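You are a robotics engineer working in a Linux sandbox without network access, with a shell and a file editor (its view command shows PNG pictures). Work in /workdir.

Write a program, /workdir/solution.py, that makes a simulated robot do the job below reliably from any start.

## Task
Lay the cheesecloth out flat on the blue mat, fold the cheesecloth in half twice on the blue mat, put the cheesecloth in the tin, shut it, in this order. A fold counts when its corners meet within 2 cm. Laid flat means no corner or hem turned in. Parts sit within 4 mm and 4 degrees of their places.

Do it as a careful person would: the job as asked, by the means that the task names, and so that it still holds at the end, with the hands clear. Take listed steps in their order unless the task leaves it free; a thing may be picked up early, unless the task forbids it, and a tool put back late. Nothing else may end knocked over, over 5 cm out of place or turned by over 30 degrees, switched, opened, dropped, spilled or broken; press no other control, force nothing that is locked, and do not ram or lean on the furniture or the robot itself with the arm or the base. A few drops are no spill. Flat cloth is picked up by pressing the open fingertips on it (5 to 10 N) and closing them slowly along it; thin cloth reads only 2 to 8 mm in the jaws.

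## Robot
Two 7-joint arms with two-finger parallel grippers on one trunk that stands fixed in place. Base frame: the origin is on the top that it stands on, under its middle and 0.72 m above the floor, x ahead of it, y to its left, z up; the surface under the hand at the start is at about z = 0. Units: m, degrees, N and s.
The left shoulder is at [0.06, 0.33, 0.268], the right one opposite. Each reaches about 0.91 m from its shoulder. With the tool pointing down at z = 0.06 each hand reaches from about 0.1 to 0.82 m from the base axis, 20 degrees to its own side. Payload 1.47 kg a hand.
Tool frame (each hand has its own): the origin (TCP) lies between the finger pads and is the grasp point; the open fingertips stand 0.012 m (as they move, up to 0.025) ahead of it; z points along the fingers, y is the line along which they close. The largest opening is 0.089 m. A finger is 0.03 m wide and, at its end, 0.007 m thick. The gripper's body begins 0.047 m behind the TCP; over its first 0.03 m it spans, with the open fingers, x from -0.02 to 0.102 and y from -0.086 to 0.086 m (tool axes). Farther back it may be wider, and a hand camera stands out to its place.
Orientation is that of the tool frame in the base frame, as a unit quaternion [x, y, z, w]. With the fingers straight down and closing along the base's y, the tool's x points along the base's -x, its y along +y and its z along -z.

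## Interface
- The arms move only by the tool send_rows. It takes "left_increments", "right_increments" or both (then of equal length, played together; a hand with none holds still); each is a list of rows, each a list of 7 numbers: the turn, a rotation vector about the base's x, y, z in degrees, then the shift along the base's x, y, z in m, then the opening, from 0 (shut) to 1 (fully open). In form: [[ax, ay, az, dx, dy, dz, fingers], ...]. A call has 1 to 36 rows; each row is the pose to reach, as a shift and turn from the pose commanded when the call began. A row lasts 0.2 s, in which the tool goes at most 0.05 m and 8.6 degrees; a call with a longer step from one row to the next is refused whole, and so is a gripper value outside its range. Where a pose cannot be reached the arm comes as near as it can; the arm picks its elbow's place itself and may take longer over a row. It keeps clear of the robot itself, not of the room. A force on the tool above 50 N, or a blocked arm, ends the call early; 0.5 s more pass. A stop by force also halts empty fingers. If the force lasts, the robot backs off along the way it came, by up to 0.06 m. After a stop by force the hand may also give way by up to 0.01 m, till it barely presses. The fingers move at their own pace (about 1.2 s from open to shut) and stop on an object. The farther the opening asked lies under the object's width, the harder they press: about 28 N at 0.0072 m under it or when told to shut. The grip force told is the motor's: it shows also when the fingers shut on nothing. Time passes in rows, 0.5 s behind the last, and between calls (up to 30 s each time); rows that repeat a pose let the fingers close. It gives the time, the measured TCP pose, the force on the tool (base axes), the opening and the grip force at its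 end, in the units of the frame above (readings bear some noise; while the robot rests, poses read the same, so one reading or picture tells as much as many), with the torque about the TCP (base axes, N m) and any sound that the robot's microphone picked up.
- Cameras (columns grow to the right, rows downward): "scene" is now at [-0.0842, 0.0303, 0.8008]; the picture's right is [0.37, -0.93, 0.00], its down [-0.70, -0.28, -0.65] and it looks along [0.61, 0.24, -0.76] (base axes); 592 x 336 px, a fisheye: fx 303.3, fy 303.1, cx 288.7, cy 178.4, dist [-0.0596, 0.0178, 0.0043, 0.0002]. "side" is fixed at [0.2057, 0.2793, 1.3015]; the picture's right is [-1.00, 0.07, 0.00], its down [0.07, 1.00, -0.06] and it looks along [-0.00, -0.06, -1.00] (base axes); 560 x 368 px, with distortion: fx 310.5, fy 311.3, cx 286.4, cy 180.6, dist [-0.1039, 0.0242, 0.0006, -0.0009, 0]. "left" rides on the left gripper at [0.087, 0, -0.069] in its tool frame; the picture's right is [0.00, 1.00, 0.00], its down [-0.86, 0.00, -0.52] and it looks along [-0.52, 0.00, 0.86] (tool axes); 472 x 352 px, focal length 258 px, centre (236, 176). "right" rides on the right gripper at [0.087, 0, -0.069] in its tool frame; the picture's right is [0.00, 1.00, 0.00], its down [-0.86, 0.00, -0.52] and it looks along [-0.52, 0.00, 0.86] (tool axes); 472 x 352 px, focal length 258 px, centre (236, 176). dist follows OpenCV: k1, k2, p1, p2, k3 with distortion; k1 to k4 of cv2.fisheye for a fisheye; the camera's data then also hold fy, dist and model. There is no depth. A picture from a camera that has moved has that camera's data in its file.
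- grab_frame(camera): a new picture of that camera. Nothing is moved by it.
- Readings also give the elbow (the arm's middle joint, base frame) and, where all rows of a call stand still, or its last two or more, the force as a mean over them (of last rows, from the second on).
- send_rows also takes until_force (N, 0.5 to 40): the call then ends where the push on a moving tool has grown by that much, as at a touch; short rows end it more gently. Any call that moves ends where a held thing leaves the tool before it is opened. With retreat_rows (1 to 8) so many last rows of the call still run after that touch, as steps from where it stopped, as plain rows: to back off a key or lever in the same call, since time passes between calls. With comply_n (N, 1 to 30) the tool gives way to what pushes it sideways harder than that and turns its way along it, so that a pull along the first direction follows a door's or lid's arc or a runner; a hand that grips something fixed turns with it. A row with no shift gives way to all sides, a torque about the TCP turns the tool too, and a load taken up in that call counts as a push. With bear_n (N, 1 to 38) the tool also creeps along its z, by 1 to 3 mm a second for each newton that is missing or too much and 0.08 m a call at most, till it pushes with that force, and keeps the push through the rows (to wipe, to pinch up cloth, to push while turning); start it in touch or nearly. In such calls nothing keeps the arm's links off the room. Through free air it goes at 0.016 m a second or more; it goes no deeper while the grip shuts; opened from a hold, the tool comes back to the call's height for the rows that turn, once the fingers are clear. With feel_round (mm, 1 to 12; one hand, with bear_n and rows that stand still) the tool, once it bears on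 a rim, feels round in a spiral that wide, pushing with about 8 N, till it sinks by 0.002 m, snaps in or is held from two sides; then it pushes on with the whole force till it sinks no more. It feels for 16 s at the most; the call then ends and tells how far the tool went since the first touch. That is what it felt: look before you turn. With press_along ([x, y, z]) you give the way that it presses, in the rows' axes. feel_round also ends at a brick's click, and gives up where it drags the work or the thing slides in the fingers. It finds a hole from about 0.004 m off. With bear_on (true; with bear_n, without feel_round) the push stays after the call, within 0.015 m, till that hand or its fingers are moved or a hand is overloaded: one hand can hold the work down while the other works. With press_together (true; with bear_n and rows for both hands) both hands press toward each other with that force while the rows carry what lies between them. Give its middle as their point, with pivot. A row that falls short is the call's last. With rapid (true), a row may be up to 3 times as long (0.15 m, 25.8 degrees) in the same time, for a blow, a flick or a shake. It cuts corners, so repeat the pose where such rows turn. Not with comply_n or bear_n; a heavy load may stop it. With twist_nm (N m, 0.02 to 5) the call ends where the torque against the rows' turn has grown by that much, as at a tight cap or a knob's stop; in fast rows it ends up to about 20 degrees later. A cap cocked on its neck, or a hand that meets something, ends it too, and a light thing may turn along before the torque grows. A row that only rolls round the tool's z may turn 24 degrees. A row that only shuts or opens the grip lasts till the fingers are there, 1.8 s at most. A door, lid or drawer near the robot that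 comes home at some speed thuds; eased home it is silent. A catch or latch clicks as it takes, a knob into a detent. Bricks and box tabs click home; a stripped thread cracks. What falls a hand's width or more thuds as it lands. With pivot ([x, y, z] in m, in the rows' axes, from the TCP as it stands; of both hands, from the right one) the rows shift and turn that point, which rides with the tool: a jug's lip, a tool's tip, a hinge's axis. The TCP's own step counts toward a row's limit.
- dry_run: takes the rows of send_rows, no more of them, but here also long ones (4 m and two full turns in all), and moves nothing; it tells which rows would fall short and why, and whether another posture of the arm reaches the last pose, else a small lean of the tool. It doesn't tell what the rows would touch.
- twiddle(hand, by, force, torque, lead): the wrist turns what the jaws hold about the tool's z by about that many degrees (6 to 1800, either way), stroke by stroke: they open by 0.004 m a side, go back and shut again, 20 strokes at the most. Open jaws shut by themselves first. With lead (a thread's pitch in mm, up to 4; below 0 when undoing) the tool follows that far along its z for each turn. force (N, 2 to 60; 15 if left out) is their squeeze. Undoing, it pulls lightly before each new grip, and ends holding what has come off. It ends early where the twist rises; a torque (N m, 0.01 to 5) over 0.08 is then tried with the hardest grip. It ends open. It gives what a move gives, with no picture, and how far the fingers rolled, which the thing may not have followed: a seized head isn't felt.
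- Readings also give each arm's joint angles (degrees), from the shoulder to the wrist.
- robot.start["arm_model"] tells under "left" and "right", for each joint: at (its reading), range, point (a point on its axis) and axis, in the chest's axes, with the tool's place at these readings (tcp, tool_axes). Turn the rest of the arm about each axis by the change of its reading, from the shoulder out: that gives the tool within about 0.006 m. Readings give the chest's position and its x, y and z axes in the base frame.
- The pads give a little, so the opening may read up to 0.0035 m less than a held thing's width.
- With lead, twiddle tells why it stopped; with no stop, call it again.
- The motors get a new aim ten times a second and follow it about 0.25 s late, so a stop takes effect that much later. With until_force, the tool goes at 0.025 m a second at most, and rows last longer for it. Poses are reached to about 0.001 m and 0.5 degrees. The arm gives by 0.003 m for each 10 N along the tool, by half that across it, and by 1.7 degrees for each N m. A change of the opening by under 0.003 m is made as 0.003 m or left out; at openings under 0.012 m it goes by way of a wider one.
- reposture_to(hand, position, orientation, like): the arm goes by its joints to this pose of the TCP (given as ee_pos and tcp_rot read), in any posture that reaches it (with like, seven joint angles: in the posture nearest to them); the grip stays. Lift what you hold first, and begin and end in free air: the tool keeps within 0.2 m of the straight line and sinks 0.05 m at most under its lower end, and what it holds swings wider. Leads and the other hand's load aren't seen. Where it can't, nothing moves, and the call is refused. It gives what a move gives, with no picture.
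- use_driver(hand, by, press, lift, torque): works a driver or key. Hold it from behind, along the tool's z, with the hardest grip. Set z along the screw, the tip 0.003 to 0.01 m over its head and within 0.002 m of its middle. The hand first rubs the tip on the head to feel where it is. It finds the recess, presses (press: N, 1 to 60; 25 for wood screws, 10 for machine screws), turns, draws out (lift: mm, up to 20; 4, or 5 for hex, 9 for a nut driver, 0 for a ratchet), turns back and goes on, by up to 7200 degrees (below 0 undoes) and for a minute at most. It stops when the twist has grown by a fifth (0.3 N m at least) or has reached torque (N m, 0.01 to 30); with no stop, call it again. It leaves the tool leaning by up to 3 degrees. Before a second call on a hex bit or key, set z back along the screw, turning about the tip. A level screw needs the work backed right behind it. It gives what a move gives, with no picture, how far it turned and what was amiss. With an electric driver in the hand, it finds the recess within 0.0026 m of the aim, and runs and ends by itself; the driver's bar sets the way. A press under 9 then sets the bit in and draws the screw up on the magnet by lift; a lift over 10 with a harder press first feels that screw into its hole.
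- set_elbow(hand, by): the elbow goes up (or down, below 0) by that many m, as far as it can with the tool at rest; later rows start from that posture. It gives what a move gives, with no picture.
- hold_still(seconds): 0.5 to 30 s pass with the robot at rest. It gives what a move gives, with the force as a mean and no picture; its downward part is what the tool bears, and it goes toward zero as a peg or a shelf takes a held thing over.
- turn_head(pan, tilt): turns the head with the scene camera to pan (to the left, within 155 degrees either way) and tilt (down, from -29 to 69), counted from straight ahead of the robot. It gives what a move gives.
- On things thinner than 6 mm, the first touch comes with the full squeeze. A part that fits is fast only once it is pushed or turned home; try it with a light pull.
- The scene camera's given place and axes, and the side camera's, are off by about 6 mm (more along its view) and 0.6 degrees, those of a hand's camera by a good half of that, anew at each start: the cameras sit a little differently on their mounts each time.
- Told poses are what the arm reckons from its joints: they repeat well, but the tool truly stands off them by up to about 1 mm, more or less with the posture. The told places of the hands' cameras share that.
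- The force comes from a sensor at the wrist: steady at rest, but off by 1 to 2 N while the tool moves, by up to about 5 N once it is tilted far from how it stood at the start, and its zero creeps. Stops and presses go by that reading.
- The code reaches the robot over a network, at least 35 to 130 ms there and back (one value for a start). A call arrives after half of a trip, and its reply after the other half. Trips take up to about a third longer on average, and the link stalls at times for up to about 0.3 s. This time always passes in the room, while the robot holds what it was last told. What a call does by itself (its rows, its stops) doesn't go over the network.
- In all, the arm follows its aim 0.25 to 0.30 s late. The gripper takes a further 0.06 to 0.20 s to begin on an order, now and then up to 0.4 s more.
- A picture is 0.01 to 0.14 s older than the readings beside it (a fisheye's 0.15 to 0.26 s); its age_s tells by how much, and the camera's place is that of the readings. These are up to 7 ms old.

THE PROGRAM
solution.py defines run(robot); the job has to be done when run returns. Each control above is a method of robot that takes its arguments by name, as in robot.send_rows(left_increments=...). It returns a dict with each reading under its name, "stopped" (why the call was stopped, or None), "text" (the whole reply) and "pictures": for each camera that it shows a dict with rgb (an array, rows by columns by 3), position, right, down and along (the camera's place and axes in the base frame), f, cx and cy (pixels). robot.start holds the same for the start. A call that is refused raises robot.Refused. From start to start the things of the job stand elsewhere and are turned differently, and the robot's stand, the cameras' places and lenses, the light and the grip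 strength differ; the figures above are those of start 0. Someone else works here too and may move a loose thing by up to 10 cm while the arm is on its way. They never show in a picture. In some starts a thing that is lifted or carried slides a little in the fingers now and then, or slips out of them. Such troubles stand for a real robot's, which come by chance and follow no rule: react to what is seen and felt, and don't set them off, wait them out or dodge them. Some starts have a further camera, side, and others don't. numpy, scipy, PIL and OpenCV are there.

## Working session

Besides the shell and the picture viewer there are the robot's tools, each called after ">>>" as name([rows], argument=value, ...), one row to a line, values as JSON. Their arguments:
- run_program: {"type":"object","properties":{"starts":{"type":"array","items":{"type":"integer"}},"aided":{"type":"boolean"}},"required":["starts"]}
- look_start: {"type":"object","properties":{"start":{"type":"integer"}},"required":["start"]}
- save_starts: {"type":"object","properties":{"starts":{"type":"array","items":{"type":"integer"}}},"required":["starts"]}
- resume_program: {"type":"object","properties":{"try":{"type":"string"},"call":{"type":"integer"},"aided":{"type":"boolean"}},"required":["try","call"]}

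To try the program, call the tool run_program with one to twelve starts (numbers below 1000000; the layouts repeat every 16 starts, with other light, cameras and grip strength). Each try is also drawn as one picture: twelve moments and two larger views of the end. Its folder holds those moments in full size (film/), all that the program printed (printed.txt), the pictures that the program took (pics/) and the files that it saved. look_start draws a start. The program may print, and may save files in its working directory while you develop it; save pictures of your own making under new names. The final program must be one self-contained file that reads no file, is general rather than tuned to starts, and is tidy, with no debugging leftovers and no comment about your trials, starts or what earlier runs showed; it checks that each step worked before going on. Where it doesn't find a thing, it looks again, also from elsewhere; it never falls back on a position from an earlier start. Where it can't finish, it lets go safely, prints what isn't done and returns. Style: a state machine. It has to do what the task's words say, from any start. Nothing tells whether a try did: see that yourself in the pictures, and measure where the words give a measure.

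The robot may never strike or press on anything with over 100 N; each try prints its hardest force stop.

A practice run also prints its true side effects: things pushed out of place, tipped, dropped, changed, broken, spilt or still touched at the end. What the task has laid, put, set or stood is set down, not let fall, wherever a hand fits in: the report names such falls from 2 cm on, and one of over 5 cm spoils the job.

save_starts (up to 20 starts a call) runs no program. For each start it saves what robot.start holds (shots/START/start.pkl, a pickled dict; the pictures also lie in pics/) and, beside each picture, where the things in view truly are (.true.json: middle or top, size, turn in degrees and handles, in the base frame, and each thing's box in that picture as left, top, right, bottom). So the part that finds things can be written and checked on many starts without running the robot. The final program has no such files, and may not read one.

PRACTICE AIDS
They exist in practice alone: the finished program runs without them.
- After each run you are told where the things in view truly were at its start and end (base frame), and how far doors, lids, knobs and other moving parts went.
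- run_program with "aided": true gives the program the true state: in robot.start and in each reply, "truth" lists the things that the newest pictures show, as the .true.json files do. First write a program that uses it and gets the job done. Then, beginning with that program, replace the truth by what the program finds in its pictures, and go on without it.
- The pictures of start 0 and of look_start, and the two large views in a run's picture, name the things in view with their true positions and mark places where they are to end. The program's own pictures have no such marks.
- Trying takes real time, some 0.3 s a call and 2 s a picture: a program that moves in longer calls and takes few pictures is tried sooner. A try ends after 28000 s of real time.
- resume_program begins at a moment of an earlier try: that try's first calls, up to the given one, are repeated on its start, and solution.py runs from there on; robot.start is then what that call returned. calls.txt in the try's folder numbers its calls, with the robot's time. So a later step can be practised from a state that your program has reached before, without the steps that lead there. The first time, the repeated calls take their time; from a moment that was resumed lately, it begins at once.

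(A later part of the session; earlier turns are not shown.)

```bash
cd /workdir; sed -n 331,660p src/d_job.py
```

```text
    def take_trailing_corner(self):
        """Takes that corner too. Unless the hands then hold the ends of a diagonal, the one with the poorer hold lets go."""
        body, fingers, first = self.body, self.fingers, self.holder
        second, held = OTHER[first], body.pose(first).tips[:2]

        def trailing(cloth):
            farthest = cloth.edge[np.argmax(np.linalg.norm(cloth.edge - held, axis=1))]
            return self.corner_spot(second, cloth.corner_toward(direction(farthest - held)))

        self.take_second(second, held - [0, 0.3 * SIDES[first]], [-180, -180 + 45 * SIDES[second]], trailing)
        span = float(np.clip(length(body.pose(second).tips[:2] - held), 0.2, 0.3))
        fingers.carry(fingers.abreast(0.38, self.aside(), 0.26, span, self.facing_yaws()))
        span = fingers.stretch(0.42 - span)
        right_suits = abs(wrap(fingers.twist['right'] - 135)) < 30
        if right_suits and span > DIAGONAL_SPAN:
            return self.halve
        self.handovers += 1
        if self.handovers > 6:
            raise Setback('no two opposite corners were found')
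        keep_right = right_suits and fingers.cornered['right'] and span > CLOTH_SIDE - 0.01 and self.handovers % 3
        self.holder = 'right' if keep_right else second
        fingers.let_go([OTHER[self.holder]])
        body.park(OTHER[self.holder])
        return self.draw_out

    def aside(self):
        """The y at which the triangle is laid, its side corner clear of the mat's rim."""
        return min(0.0, self.scene.mat_low[1] - 0.03)

    def facing_yaws(self):
        return {h: self.fingers.yaw_for(h, -90 * side, *((x, self.aside() + 0.18 * side) for x in (0.18, self.scene.edge_x)))
                for h, side in SIDES.items()}

    def halve(self):
        """Lays the cloth down as a triangle, one side corner standing out toward the robot."""
        body, fingers, edge_x = self.body, self.fingers, self.scene.edge_x
        start, end, y, yaws = max(0.175, edge_x - 0.31), edge_x - 0.025, self.aside(), self.facing_yaws()
        span = length(body.pose('left').tips - body.pose('right').tips) - 0.015
        fingers.carry(fingers.abreast(start, y, 0.26, span, yaws), wait=2)
        fingers.carry(fingers.abreast(start + 0.16, y, 0.07, span, yaws), fingers.abreast(end, y, 0.012, span, yaws), speed=0.15)
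        fingers.let_go(['left'])
        return self.take_side_corner

    def take_side_corner(self):
        held = self.body.pose('right').tips[:2]
        self.take_second('left', held + [-0.15, 0.17], [-180, -135, -225], lambda cloth: Spot.at_corner(cloth.corner_toward(unit(180)), 0))
        return self.lay

    def lay(self):
        """With two neighbouring corners held: lets the cloth hang, then draws it over the table's edge onto the mat."""
        body, fingers, scene, ahead = self.body, self.fingers, self.scene, unit(0)
        foot, drop, beyond = SHOULDER['left'], CLOTH_SIDE - 0.02, scene.edge_x + 0.04
        end, y = max(scene.mat_high[0] - 0.022 - drop, foot[0] + 0.08), scene.mat_low[1] + 0.175
        beside_foot = math.sqrt(max(0, 0.104 ** 2 - (end - foot[0]) ** 2))
        if abs(y + HEM_SPAN / 2 - foot[1]) < beside_foot:
            y = foot[1] + beside_foot - HEM_SPAN / 2
        yaws = {h: fingers.yaw_for(h, -45 * sign, (0.25, y + 0.11 * sign), (beyond, y + 0.11 * sign)) for h, sign in SIDES.items()}
        here = {hand: body.pose(hand) for hand in HANDS}
        span = min(length(here['left'].tips - here['right'].tips), CLOTH_SIDE - 0.11)
        hang = fingers.abreast(scene.edge_x - 0.08, y - 0.05, 0.29, span, yaws, ahead)
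        fingers.carry({h: body.eased(h, (2 * here[h].tips + hang[h].tips) / 3 + 0.06 * UP, (2 * here[h].yaw + yaws[h]) / 3)
                       for h in HANDS}, hang)
        span = fingers.stretch(0.10) - 0.006
        if abs(span - HEM_SPAN) > 0.025:
            raise Setback('the hands do not hold the ends of one hem')

        def at(x, z):
            return fingers.abreast(x, y, z, span, yaws, ahead)

        fingers.carry(at(beyond, drop + 0.035), at(beyond, drop - 0.035), wait=2)
        fingers.carry(at(scene.edge_x - 0.07, 0.11), at(end + 0.08, 0.045), at(end + 0.02, 0.028), speed=0.12)
        fingers.carry(at(end, MAT_TOP + 0.006), speed=0.05)
        fingers.rub({h: unit(-90 * sign) for h, sign in SIDES.items()}, 0.0, PINCH, 3)
        body.withdraw(HANDS)
        self.stage, self.cloth_at = LAID, np.array([end + drop / 2, y])
        return self.assess

    # ---- folding

    def fold_once(self):
        """Lifts the cloth by its middle line, so that both halves hang together, and lays them down one on the other."""
        fingers, scene, ahead = self.fingers, self.scene, unit(0)
        tips = self.square_tips()
        middles = {h: tips[far] + direction(tips[near] - tips[far]) * 0.144 for h, near, far in (('left', 0, 3), ('right', 1, 2))}
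        across = direction(middles['left'] - middles['right'])
        along = unit(heading(across) - 90)
        self.body.park('right')
        if not fingers.pinch({h: Spot(self.cloth.rim(middles[h], sign * across) - sign * across * PINCH_IN, along, -90, heading(along))
                              for h, sign in SIDES.items()}):
            raise Setback('a hem was missed')
        self.stage, y = FOLDED_ONCE, scene.mat_low[1] + 0.175
        x, middle_x = min(scene.mat_high[0], 0.47) + 0.06, max(tips[:, 0].mean(), 0.3)
        yaws = {h: fingers.yaw_for(h, 0, (middle_x, y + 0.14 * sign), (x, y + 0.14 * sign)) for h, sign in SIDES.items()}
        fingers.carry(fingers.abreast(middle_x, y, 0.16, CLOTH_SIDE - 0.05, yaws, ahead), speed=0.12)
        span = fingers.stretch(0.06) - 0.008
        fingers.carry(fingers.abreast(x, y, 0.155, span, yaws, ahead), wait=2)
        fingers.carry(*(fingers.abreast(x - back, y, z, span, yaws, ahead) for back, z in ((0.06, 0.105), (0.16, 0.04), (0.2, 0.015))),
                      speed=0.1)
        fingers.let_go(HANDS)
        self.cloth_at = np.array([x - 0.145, y])
        return self.assess

    def fold_twice(self):
        """Turns the strip's right end over onto its left end, the left hand at its far corner and the right hand at its near one.
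        The hands lean apart, which keeps the arms clear of each other."""
        body, fingers, scene, box = self.body, self.fingers, self.scene, self.cloth.box()
        along = unit(90 + wrap(box.yaw - 90, 180))
        ahead, askew = unit(heading(along) - 90), unit(heading(along) + STRIP_SKEW)
        right_end, left_end = self.cloth.rim(box.middle, -along), self.cloth.rim(box.middle, along)
        inset = 0.017 - 0.0004 * STRIP_SKEW
        far, near = self.cloth.by_corner(right_end, -along, ahead, inset), self.cloth.by_corner(right_end, -along, -ahead, 0.012)
        target = self.cloth.by_corner(left_end, along, ahead, inset)
        body.go('left', body.eased('left', [*(far + 0.2 * along), 0.1], -180))
        down = fingers.scoop({'left': Spot(far, askew, -180, 90), 'right': Spot(near, along, 0, 90)}, 2, STRIP_TAKE, {'right': 14 * ahead})
        fingers.check_layers(down, along)
        start, beside = down['left'].tips[:2], (down['right'].tips - down['left'].tips)[:2] @ ahead * ahead
        onward = unit(heading(along) - STRIP_SKEW)

        def at(place, z, left_pitch, right_pitch, opening=0.0):
            """Both hands, with the left one's right fingertip at the place."""
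            poses = {'left': Pose.tips_at([*place, z], down['left'].yaw - 2 * STRIP_SKEW, left_pitch * onward - 4 * ahead),
                     'right': Pose.tips_at([*(place + beside), z + 0.005], down['right'].yaw, right_pitch * along + 13 * ahead)}
            return {h: pose.moved(pose.rot.apply([0, -SIDES[h] * opening * JAW / 2, 0])) for h, pose in poses.items()}

        self.stage, self.cloth_at = FOLDED_TWICE, target - 0.075 * along - 0.06 * ahead
        landing = target - STRIP_TAKE * onward
        fingers.carry(at((start + landing) / 2, 0.085, -10, 8), at(landing - 0.05 * along, 0.07, -12, 12), speed=0.1)
        cloth = scene.cloth('left', scene.camera('left'))
        if cloth and length(cloth.by_corner(target, along, ahead, inset) - target) < 0.02:
            target = cloth.by_corner(target, along, ahead, inset)
        landing, openings = target - (STRIP_TAKE + 0.001) * onward, np.array([0.15, 0.3, 0.45, 0.45])
        fingers.carry(at(landing - 0.01 * along, 0.04, -8, 14), at(landing, 0.014, 0, 15), speed=0.08, wait=1)
        body.play({h: [at(landing, 0.014, 9 * o, 15 + 11 * o, o)[h] for o in openings] for h in HANDS}, dict.fromkeys(HANDS, openings))

        # One hand pins the flap while the other strokes its curled end flat.
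        body.move({'right': body.pose('right').moved(-0.02 * UP)}, speed=0.025, until_force=3)
        body.move({'left': [at(p, 0.0095, 5, 0, 0.45)['left'] for p in (landing, target + 0.008 * onward)]}, speed=0.04)
        fingers.press('left', at(target - 0.008 * onward, 0.011, 5, 0, 0.45)['left'])
        body.move({'right': [at(p, 0.011, 4, 22, 0.45)['right'] for p in (landing, landing + (STRIP_TAKE + 0.006) * along)]}, speed=0.04)
        body.call('hold_still', seconds=10)
        body.move({h: body.pose(h).moved(0.05 * UP) for h in HANDS})
        body.move({'right': body.pose('right').moved([0, -0.25, 0.04])}, may_lean=True)
        return self.assess

    # ---- the tin

    def stow(self):
        """Takes the packet by its four loose corners, so that none can shift, and lays it down along the tin's diagonal."""
        body, fingers, scene, box = self.body, self.fingers, self.scene, self.cloth.box()
        self.tin = scene.find_tin(self.tin)
        out, drop = unit(wrap(box.yaw, 90) + 45), CLOTH_SIDE / math.sqrt(2) + 0.005 - PACKET_TAKE
        down = fingers.scoop({'left': Spot(self.cloth.rim(box.corner_toward(out), out), -out, -225, heading(-out))}, 4, PACKET_TAKE)
        fingers.check_layers(down, -out)
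        here = down['left']
        fingers.carry({'left': body.eased('left', [*(here.tips[:2] - out * 0.1), drop + 0.08], here.yaw)}, speed=0.1)

        def over_tin(offset, z, lean, aside=0.0):
            diagonal, yaw = unit(self.tin.yaw + 45), here.yaw + wrap(self.tin.yaw + 45 - heading(out))
            place = self.tin.middle + diagonal * offset + unit(yaw) * aside
            return {'left': body.eased('left', [*place, z], yaw, lean=-lean * diagonal, spare=0.4)}

        for aside in (0.03, 0.0, 0.06, 0.03):
            fingers.carry(over_tin(-0.05, drop + 0.1, 0, aside), speed=0.12, wait=1)
            last, self.tin = self.tin, scene.follow_tin(scene.camera('left'), self.tin) or self.tin
            if self.tin is not last and length(self.tin.middle - last.middle) < 0.01:
                break
        else:
            raise Setback('the tin is not in sight')
        end, diagonal = 0.095 - PACKET_TAKE, unit(self.tin.yaw + 45)
        fingers.carry(over_tin(-0.095, drop + 0.08, 25), speed=0.12, wait=3)
        fingers.carry(*(over_tin(offset, z, 25) for offset, z in ((-0.095, drop + 0.025), (-0.06, drop - 0.025), (end - 0.047, 0.075),
                                                                  (end - 0.012, 0.04), (end, 0.016))), speed=0.08)
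        fingers.unscoop(['left'], diagonal, 0.27)
        self.flatten(over_tin, end)
        return self.check_stowed

    def flatten(self, over_tin, end):
        body, fingers = self.body, self.fingers
        body.move({'left': body.pose('left').moved(0.04 * UP)})
        body.move(over_tin(end - 0.01, 0.05, 0), grips={'left': 0.0}, wait=2)
        body.move({'left': [over_tin(end - 0.01, 0.014, 0)['left'], over_tin(0.105, 0.014, 0)['left']]}, speed=0.04)
        fingers.press('left', over_tin(0.085, 0.014, 0)['left'])
        body.call('hold_still', seconds=10)
        body.withdraw(['left'])

    def check_stowed(self):
        scene = self.scene
        self.tin = scene.find_tin(self.tin)
        cloth = scene.cloth_in_tin(scene.camera('left'), self.tin)
        if cloth is None:
            self.stage = HEAP
            raise Setback('the packet is not in the tin')
        box = cloth.box()
        if cloth.area < 0.9 * box.length * box.width or box.width < CLOTH_SIDE / 2 - 0.02 or cloth.crease() > 0.05:
            print('check_stowed: the packet has come unfolded')
            return self.fetch_back
        self.stage = STOWED
        return self.take_lid

    def fetch_back(self):
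        """Brings a cloth that lies badly in or on the tin back to the table."""
        body, fingers, scene = self.body, self.fingers, self.scene
        self.stage = HEAP
        body.park('right')
        tin = self.tin = scene.find_tin(self.tin)
        cloth = scene.cloth_in_tin(scene.camera('left'), tin)
        if cloth is None:
            raise Setback('the cloth is not in sight')
        place = tin.middle + np.clip(cloth.middle - tin.middle, -0.04, 0.04)
        if not fingers.pinch({'left': Spot(place, unit(tin.yaw + 90), -180, 0)}):
            raise Setback('the cloth was missed')
        self.cloth_at = np.array([scene.edge_x - 0.17, scene.mat_low[1] + 0.05])
        fingers.carry(*({'left': body.eased('left', p, -180)} for p in ([*place, 0.33], [*self.cloth_at, 0.33], [*self.cloth_at, 0.03])))
        fingers.let_go(['left'])
        return self.assess

    def take_lid(self):
        """Feels down to the lid astride its handle and grips that."""
        body, scene = self.body, self.scene
        lid = self.lid = scene.find_lid(self.lid)
        yaw = -155 + wrap(lid.yaw + 155, 180)
        pose = body.eased('left', [*lid.middle, lid.top], yaw, unit(yaw), spare=0.1)
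        body.hover({'left': pose}, 0.45, 0.06)
        bars = scene.bars(scene.shelf_view(scene.camera('left'), lid.top + 0.02))
        if not any(abs(cross(bar.middle - lid.middle, unit(lid.yaw))) < 0.006 and length(bar.middle - lid.middle) < 0.02 for bar in bars):
            raise Setback('the lid is not where it was')
        body.move({'left': pose.moved(0.012 * UP)}, speed=0.1)
        if not body.move({'left': pose.moved(-0.016 * UP)}, speed=0.02, until_force=4):
            raise Setback('the lid was not felt')
        body.move({'left': body.pose('left').moved(0.005 * UP)})
        body.set_grips({'left': 0.0})
        if not 0.006 < body.gap('left') < 0.02:
            body.set_grips({'left': 0.45})
            raise Setback('the handle was missed')
        if length(lid.middle - self.tin.middle) > TIN_SIDE:
            lid.top = LID_TOP
            self.lid_place = Box(lid.middle, yaw, LID_SIDE, LID_SIDE, LID_TOP)
        self.lid_hold = body.pose('left').tips[2] - lid.top, pose.lean @ unit(yaw)
        return self.shut

    def lid_pose(self, middle, yaw, top):
        """The pose that has the held lid level at that place."""
        above, lean = self.lid_hold
        return Pose.tips_at([*middle, top + above], yaw, unit(yaw) * lean)

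    def carry_lid(self, middle, yaw, top):
        """Takes the lid over the tin's rim to a place and lowers it till it touches."""
        body, here, high = self.body, self.body.pose('left'), LID_SHUT + 0.035
        between = (here.tips[:2] + middle) / 2 + [0, 0.12 * length(here.tips[:2] - middle)]
        body.move({'left': [self.lid_pose(here.tips[:2], here.yaw, high), self.lid_pose(between, (here.yaw + yaw) / 2, high),
                            self.lid_pose(middle, yaw, high), self.lid_pose(middle, yaw, top + 0.024)]}, speed=0.12)
        if body.gap('left') < 0.006:
            raise Setback('the lid has slipped out')
        body.move({'left': self.lid_pose(middle, yaw, top - 0.008)}, speed=0.02, until_force=6)

    def let_lid_go(self):
        self.body.set_grips({'left': 0.45})
        self.lid_hold = None
        self.body.withdraw(['left'])

    def shut(self):
        body, tin = self.body, self.tin
        yaw = (-90 if body.pose('left').yaw > -200 else -270) + tin.yaw
        self.carry_lid(tin.middle, yaw, LID_SHUT)
        self.let_lid_go()
        return self.check_shut

    def check_shut(self):
        lid = self.lid = self.scene.find_lid(self.tin)
        if length(lid.middle - self.tin.middle) > 0.005 or abs(wrap(lid.yaw - self.tin.yaw, 90)) > 3 or lid.top > LID_SHUT + 0.006:
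            raise Setback('the lid does not sit on the tin')
        self.stage = SHUT
        print('The cloth lies folded in the shut tin.')
        return None

    # ---- setbacks

    def free_hands(self):
        """Sets down what the hands hold and lifts them clear."""
        body, fingers = self.body, self.fingers
        holding = [hand for hand in HANDS if fingers.holds(hand)]
        for hand in HANDS:
            if hand not in holding and body.pose(hand).tips[2] < 0.12:
                body.withdraw([hand])
        if self.lid_hold:
            if holding:
                self.carry_lid(self.lid_place.middle, self.lid_place.yaw, LID_TOP)
                self.lid = self.lid_place
            self.let_lid_go()
        elif holding:
            for hand in set(HANDS) - set(holding):
                if body.pose(hand).tips[2] > 0.05:
                    body.park(hand)
            here = {hand: body.pose(hand) for hand in holding}
            middle = np.mean([pose.tips for pose in here.values()], axis=0)
            low = middle[2] < 0.04 and middle[0] < self.scene.edge_x and middle[1] < self.scene.mat_high[1]
            place = middle[:2] if low else np.array([self.scene.edge_x - 0.16, np.clip(middle[1], -0.1, self.scene.mat_low[1] + 0.15)])
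            heights = [0.015] if low else [max(middle[2], 0.2), 0.03]
            body.move({h: [body.eased(h, [*(p.tips[:2] - middle[:2] + place), z], p.yaw) for z in heights] for h, p in here.items()},
                      may_lean=True)
            self.cloth_at = place
            fingers.let_go(holding, 0.45)

    def recover(self):
        self.free_hands()
        if not self.surveyed:
            return self.survey
        if self.stage < STOWED:
            return self.assess
        covered = self.lid is not None and length(self.lid.middle - self.tin.middle) < TIN_SIDE
        return self.take_lid if covered else self.check_stowed

    def give_up(self):
        try:
            self.free_hands()
        except Setback as setback:
            print(f'give_up: {setback}')
            self.body.set_grips(dict.fromkeys(HANDS, 0.5))
        print('Not done: ' + ', '.join(STEPS[self.stage:]))
        return None


def run(robot):
    Job(robot).run()
```

```bash
cd /workdir; cat src/z_dev.py src/z_exp.py src/x12.py src/x13.py; cat dev/res.sh; ls dev
```

```text
import time, pickle, os, traceback, builtins, re, functools
np.set_printoptions(precision=4, suppress=True, linewidth=200)
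T0 = time.time()
def log(*a):
    with open('log.txt', 'a') as F: builtins.print(*a, file=F)
def print(*a):
    log('PRINT', *a); builtins.print(*a)
def start_no(): return int(re.search(r'start(\d+)', os.getcwd()).group(1))
def truth(body, name, key=None):
    for t in body.now.get('truth') or []:
        if t['name'] == name and (key is None or key in t): return t
STATE = ['']
_call = Body.call
_n = [0]
def call(self, control, **a):
    t = self.now['time']
    r = _call(self, control, **a)
    extra = [l[:200] for l in r['text'].split('\n') if l and not l.startswith(('time', 'left_', 'right_', 'chest', 'head', 'right joints', 'left joints', 'taken', 'hardest', 'stops so'))]
    who = '<'.join(f.name for f in traceback.extract_stack()[-2:-8:-1] if f.name not in ('play', '<module>', 'wrapped', 'run'))
    with open('moves.txt', 'a') as F:
        builtins.print(f"{self.now['time']:.1f} +{self.now['time']-t:.1f} {control} {who}", *[f"| {h[0]} {self.pose(h).tips} {self.pose(h).yaw:.0f} {self.pose(h).lean.round(0)} g{self.gap(h)*1e3:.1f} J{np.array(self.joints(h)).round(0).astype(int).tolist()} F{self.now[h+'_ft_force']}" for h in HANDS if h + '_increments' in a or a.get('hand') == h], *extra, file=F)
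    if extra and control != 'dry_run' and 'as much as was asked' not in str(extra): log(f"{self.now['time']:.1f} note", extra)
    if control == 'grab_frame':
        _n[0] += 1
        job = JOB[0]
        extra = dict(mount=job.scene.mount.get(a['camera']), wood=job.scene.wood.get(a['camera']), edge_x=job.scene.edge_x, mat=(job.scene.mat_low, job.scene.mat_high))
        pickle.dump((r['pictures'][a['camera']], {k: v for k, v in self.now.items() if k not in ('pictures', 'arm_model')}, extra), open(f"p{_n[0]:03d}_{STATE[0]}_{a['camera']}.pkl", 'wb'))
        c = truth(self, 'cheesecloth') or {}
        l, t = truth(self, 'tin lid') or {}, truth(self, 'tin', 'centre') or {}
        if STATE[0] in ('take_lid', 'shut', 'check_shut') or 'lid' in STATE[0]: log(f"{self.now['time']:.1f} pic {_n[0]} {STATE[0]} lid {l.get('centre')} {l.get('yaw')} {l.get('tilt')} tin {t.get('centre')} {t.get('yaw')}")
        elif STATE[0] != 'survey': log(f"{self.now['time']:.1f} pic {_n[0]} {STATE[0]} own {c.get('own_corners')} open {c.get('lies_open')} top {c.get('top_z')}")
    return r
Body.call = call
JOB = [None]
Corner.__repr__ = lambda s: f'C({s.tip} ang {s.angle:.0f} out {heading(s.out):.0f} run {s.runs[0]*1e3:.0f},{s.runs[1]*1e3:.0f} sc {s.score:.2f})'
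Box.__repr__ = lambda s: f'B({s.middle} yaw {s.yaw:.1f} {s.length:.4f} x {s.width:.4f} top {s.top:.4f})'
def hook(cls, name, before=None, after=None):
    f = getattr(cls, name)
    @functools.wraps(f)
    def wrapped(self, *a, **k):
        if before: before(self, *a)
        r = f(self, *a, **k)
        if after: after(self, r, *a)
        return r
    setattr(cls, name, wrapped)
def snap(tag, cam):
    s = STATE[0]; STATE[0] = tag; JOB[0].body.picture(cam); STATE[0] = s
for _name in ('survey assess take_heap draw_out take_trailing_corner halve take_side_corner lay smooth fold_once fold_twice stow check_stowed fetch_back take_lid shut check_shut recover give_up').split():
    def _b(self, _name=_name): STATE[0] = _name; log(f"{self.body.now['time']:.1f} == {_name} (stage {self.stage}; call {len(open('moves.txt').readlines()) if os.path.exists('moves.txt') else 0})")
    if hasattr(Job, _name): hook(Job, _name, _b)
def _cloth(self, c, *a):
    if c is None: return log('     no cloth')
    b = c.box(); y = wrap(b.yaw, 90); tips = np.array([c.tip_toward(unit(y + t)) for t in (135, -135, -45, 45)])
    log(f'     {b} fill {c.area/b.length/b.width:.3f} sight {c.in_sight.mean():.2f} sides {np.linalg.norm(tips - np.roll(tips, 1, 0), axis=1).round(3)}')
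    if JOB[0].stage == HEAP:
        for x in c.corners[:3]: log('    ', x)
hook(Scene, 'cloth', after=_cloth); hook(Scene, 'cloth_in_tin', after=_cloth)
hook(Scene, 'calibrate', after=lambda s, r, h, *a: log('     calib', h, r, (s.mount[h][:3] * 1e3).round(1), np.degrees(s.mount[h][3:]).round(2), 'wood', round(s.wood[h], 3), 'edge', s.edge_x))
hook(Scene, 'spot_tin', after=lambda s, r, *a: log('     tin', r)); hook(Scene, 'spot_lid', after=lambda s, r, *a: log('     lid', r))
hook(Fingers, 'stretch', after=lambda s, r, *a: log(f'     span {r:.3f}'))
hook(Fingers, 'pinch', after=lambda s, r, spots: log('     pinch', {h: s.body.gap(h) for h in spots}))
hook(Fingers, 'scoop', after=lambda s, r, *a: [log('     scoop', s.body.gap(h), h, p.tips) for h, p in r.items()])
hook(Body, 'apart', after=lambda s, r, rows: (lambda m: m < 0.05 and log(f'     room {m:.3f}'))(min(l.room_to(r_) for l, r_ in zip(*(rows.get(h, [s.pose(h)] * len(next(iter(rows.values())))) for h in HANDS)))))
hook(Job, '__init__', after=lambda s, r, *a: (JOB.__setitem__(0, s), setup(s)))
_run = run
def run(robot):
    try: _run(robot)
    except Exception: log(traceback.format_exc()); print(traceback.format_exc()[-400:])
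    print(STATE, round(time.time() - T0))
exec(open('/workdir/src/z_resume.py').read())
RUN = int(re.search(r'/(\d+)_start', os.getcwd()).group(1))
def setup(job): pass
def own(tag, pic=False):
    job = JOB[0]
    if pic: snap(tag, 'left')
    c = np.array(truth(job.body, 'cheesecloth')['own_corners']); p = job.body.pose('left').tips
    D = c[:, None] - c
    log('RES', tag, 'hand', p.round(3), c[0], ((c[1:] - c[0]) * 1e3).round().astype(int).tolist(), '2D %.0f 3D %.0f' % (np.linalg.norm(D[..., :2], axis=2).max() * 1e3, np.linalg.norm(D, axis=2).max() * 1e3), 'g', job.body.gap('left'), job.body.gap('right'), job.body.now['left_ft_force'][2], job.body.now['left_ft_torque'])
exec(open('/workdir/src/z_exp.py').read())
N = start_no()
STRIP_TAKE, STRIP_SKEW = ((0.04, 0), (0.03, 0), (0.04, 20))[N % 3]
PACKET_TAKE = (0.045, 0.055, 0.035, 0.05)[(N // 3) % 4]
DONE = []
def setup(job):
    job.MOST_SETBACKS = 5
    log('RES', STRIP_TAKE, STRIP_SKEW, PACKET_TAKE)
    rec = job.recover
    def recover():
        return None if job.stage == HEAP and DONE else rec()
    job.recover = recover
    job.fetch_back = lambda: None
def late(): return STATE[0] in ('fold_twice', 'stow')
hook(Job, 'fold_twice', before=lambda s: (DONE.append(1), own('strip')), after=lambda s, r: own('folded'))
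hook(Fingers, 'rub', after=lambda s, r, ways, a, b, *_: late() and b == 0 and own('rub ' + ''.join(h[0] for h in ways)))
hook(Fingers, 'check_layers', after=lambda s, r, *a: own('peek'))
hook(Fingers, 'unscoop', before=lambda s, *a: own('land'), after=lambda s, r, *a: own('freed'))
hook(Fingers, 'press', before=lambda s, *a: own('swept'), after=lambda s, r, *a: own('press'))
hook(Job, 'flatten', after=lambda s, r, *a: own('pressed', True))
hook(Scene, 'follow_tin', after=lambda s, r, *a: log('     follow', r))
hook(Cloth, 'crease', after=lambda s, r: log(f'     crease {r:.3f} blunt {s.bluntness():.3f}'))
_scoop = Fingers.scoop
def scoop(self, spots, layers, take, leans=None):
    r = _scoop(self, spots, layers, take, leans)
    if layers == 4 and take < 0.04:
        ways = {'left': spots['left'].way}; tilt = lambda o: math.degrees(math.atan2(0.0011 * layers, max(o * JAW, 0.008) + 0.005))
        self.rub(ways, 0.0, 0.45, 14, tilt); self.rub(ways, 0.45, 0.0, 14, tilt)
        r = {'left': self.body.pose('left')}
    return r
Fingers.scoop = scoop
exec(open('/workdir/src/z_exp.py').read())
def _run(robot):
    job = self = resumed(robot, '035'); job.stage = FOLDED_TWICE; STATE[0] = 'x'
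    body, fingers, scene = self.body, self.fingers, self.scene
    own('start', True)
    tip = np.array(truth(body, 'cheesecloth')['own_corners'])[2, :2]; out = unit(45)
    P = lambda d, z: Pose.tips_at([*(tip + out * d), z], -225)
    body.hover({'left': P(-0.03, 0.012)}, 0.0)
    def stroke(z):
        body.move({'left': [P(-0.035, 0.04), P(-0.035, z)]}, speed=0.1); body.move({'left': P(-0.01, z)}, speed=0.04)
    for force, seconds in ((8, 1), (25, 1), (36, 1), (8, 30), (25, 30)):
        stroke(0.013)
        for d in (-0.012, -0.018, -0.024) if seconds == 1 else (-0.014,):
            body.move({'left': [P(d, 0.014)]}, speed=0.04)
            body.play({'left': [body.pose('left')] * 8}, bear_n=force, bear_on=True); own(f'on {force} {d}')
            body.call('hold_still', seconds=seconds)
            body.move({'left': [P(d, 0.014)]}, speed=0.04)
        body.move({'left': P(-0.02, 0.05)}); own(f'up {force} {seconds}')
    body.call('hold_still', seconds=30); own('rest', True)
    os.system('grep RES log.txt | cut -c1-150 >> printed.txt')
for d in "$@"; do echo "=== $d"; grep -E "^RES|^PRINT [a-z_]+:" $d/log.txt | sed -E -e 's/hand \[[^]]*\] \[[^]]* (0\.[0-9]+) *\]/z\1/' -e 's/ -?[0-9.]+ \[[^]]*\]$//' -e 's/^RES //' -e 's/, /,/g' ; done
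base.py
brief.sh
draw.py
e1.py
e2.py
e3.py
e4.py
e5.py
e6.py
e7.py
kin.py
lib.py
load.py
mock.py
mont.py
ov.py
res.sh
seq.py
t1.py
t10.py
t11.py
t12.py
t13.py
t14.py
t15.py
t16.py
t17.py
t18.py
t19.py
t2.py
t3.py
t4.py
t5.py
t6.py
t7.py
t8.py
t9.py
vis.py
```

>>> resume_program(try="035_start167", call=100, aided=true)

```text
start 167: the program ran to its end; ended at 388 s after 63 calls; force stops 0; side effects: none; picture: runs/036_start167/film.png
truly, at the start (base frame, m): cheesecloth middle [0.321, -0.179, 0.015], its own corners [[0.231, -0.191, 0.003], [0.227, -0.106, 0.001], [0.303, -0.061, 0.001], [0.462, -0.235, 0.001]], 35% lying open; blue mat top [0.275, 0.25, 0.003], turned 90.0 degrees; tin top [0.352, 0.59, 0.004], turned 90.0 degrees; tin lid middle [0.025, 0.585, 0.02], turned 125.0 degrees; tin middle [0.352, 0.59, 0.025], turned 90.0 degrees
truly, at the end (base frame, m): cheesecloth middle [0.376, 0.295, 0.007], its own corners [[0.43, 0.373, 0.004], [0.433, 0.371, 0.005], [0.431, 0.373, 0.012], [0.43, 0.371, 0.018]], 27% lying open; blue mat top [0.275, 0.25, 0.003], turned 90.0 degrees; tin top [0.352, 0.59, 0.004], turned 90.0 degrees; tin lid middle [0.025, 0.585, 0.02], turned 125.0 degrees; tin middle [0.352, 0.59, 0.025], turned 90.0 degrees
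20 g 0.0889 0.0889 0.2 [0.05, 0.03, -0.01]
RES on 8 -0.012 hand [0.445 0.378 0.007] [0.453 0.387 0.003] [[2, -2, 1], [1, 0, 2], [-2, -1, 3]] 2D 4 3D 5 g 0.0 0.0889 7.5 [-0.07, 0.01, 0.0]
RES on 8 -0.018 hand [0.441 0.375 0.007] [0.452 0.387 0.004] [[3, -2, 1], [1, 1, 2], [-2, -1, 3]] 2D 5 3D 5 g 0.0 0.0889 7.5 [-0.04, 0.0, 0.01]
RES on 8 -0.024 hand [0.438 0.37  0.007] [0.452 0.387 0.004] [[3, -1, 1], [1, 1, 3], [-2, -1, 6]] 2D 5 3D 7 g 0.0 0.0889 8.3 [-0.07, 0.0, 0.0]
RES up 8 1 hand [0.439 0.373 0.05 ] [0.45  0.388 0.004] [[3, -2, 1], [1, 0, 7], [-4, -5, 18]] 2D 8 3D 19 g 0.0 0.0889 0.1 [0.04, -0.03, 0.01]
RES on 25 -0.012 hand [0.448 0.379 0.006] [0.454 0.388 0.003] [[2, -2, 1], [0, 0, 2], [-2, -1, 3]] 2D 4 3D 5 g 0.0 0.0889 23.7 [-0.06, 0.12, -0.01]
RES on 25 -0.018 hand [0.44  0.374 0.006] [0.445 0.385 0.003] [[3, -2, 1], [1, 0, 2], [-1, -3, 3]] 2D 4 3D 5 g 0.0 0.0889 24.8 [-0.06, 0.11, -0.01]
RES on 25 -0.024 hand [0.437 0.37  0.006] [0.443 0.381 0.003] [[3, -2, 1], [1, 0, 2], [-2, -3, 3]] 2D 5 3D 5 g 0.0 0.0889 26.5 [-0.07, 0.2, -0.01]
RES up 25 1 hand [0.435 0.373 0.045] [0.44  0.381 0.004] [[3, -2, 1], [1, 1, 7], [-3, -4, 16]] 2D 6 3D 17 g 0.0 0.0889 0.4 [0.07, -0.08, 0.0]
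RES on 36 -0.012 hand [0.45  0.379 0.005] [0.445 0.382 0.003] [[3, -2, 1], [1, 0, 1], [-1, -2, 1]] 2D 4 3D 4 g 0.0 0.0889 35.4 [-0.08, 0.33, -0.01]
RES on 36 -0.018 hand [0.438 0.375 0.005] [0.433 0.378 0.003] [[3, -2, 0], [1, 0, 1], [-1, -2, 1]] 2D 4 3D 4 g 0.0 0.0889 38.0 [-0.08, 0.39, -0.01]
RES on 36 -0.024 hand [0.439 0.369 0.005] [0.434 0.372 0.003] [[3, -2, 1], [1, 0, 1], [-1, -2, 1]] 2D 4 3D 4 g 0.0 0.0889 36.2 [-0.08, 0.35, -0.01]
RES up 36 1 hand [0.432 0.373 0.042] [0.43  0.373 0.004] [[3, -2, 1], [1, 0, 8], [0, -2, 13]] 2D 4 3D 13 g 0.0 0.0889 0.0 [-0.02, -0.02, 0.0]
RES on 8 -0.014 hand [0.444 0.377 0.003] [0.43  0.373 0.004] [[3, -2, 1], [2, 1, 5], [1, 0, 7]] 2D 4 3D 7 g 0.0 0.0889 6.4 [0.0, 0.07, 0.02]
RES up 8 30 hand [0.438 0.372 0.051] [0.43  0.373 0.004] [[3, -2, 1], [1, 0, 8], [0, -2, 14]] 2D 4 3D 14 g 0.0 0.0889 -0.7 [-0.08, 0.01, -0.02]
RES on 25 -0.014 hand [0.443 0.377 0.003] [0.43  0.373 0.004] [[3, -2, 1], [2, 1, 5], [1, 0, 7]] 2D 4 3D 7 g 0.0 0.0889 23.7 [-0.03, 0.2, -0.04]
RES up 25 30 hand [0.439 0.373 0.05 ] [0.43  0.373 0.004] [[3, -2, 1], [1, 0, 8], [0, -2, 14]] 2D 4 3D 14 g 0.0 0.0889 -0.3 [0.01, 0.02, -0.02]
RES rest hand [0.439 0.373 0.05 ] [0.43  0.373 0.004] [[3, -2, 1], [1, 0, 8], [0, -2, 14]] 2D 4 3D 14 g 0.0 0.0889 -0.2 [0.05, 0.0, -0.02]
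```

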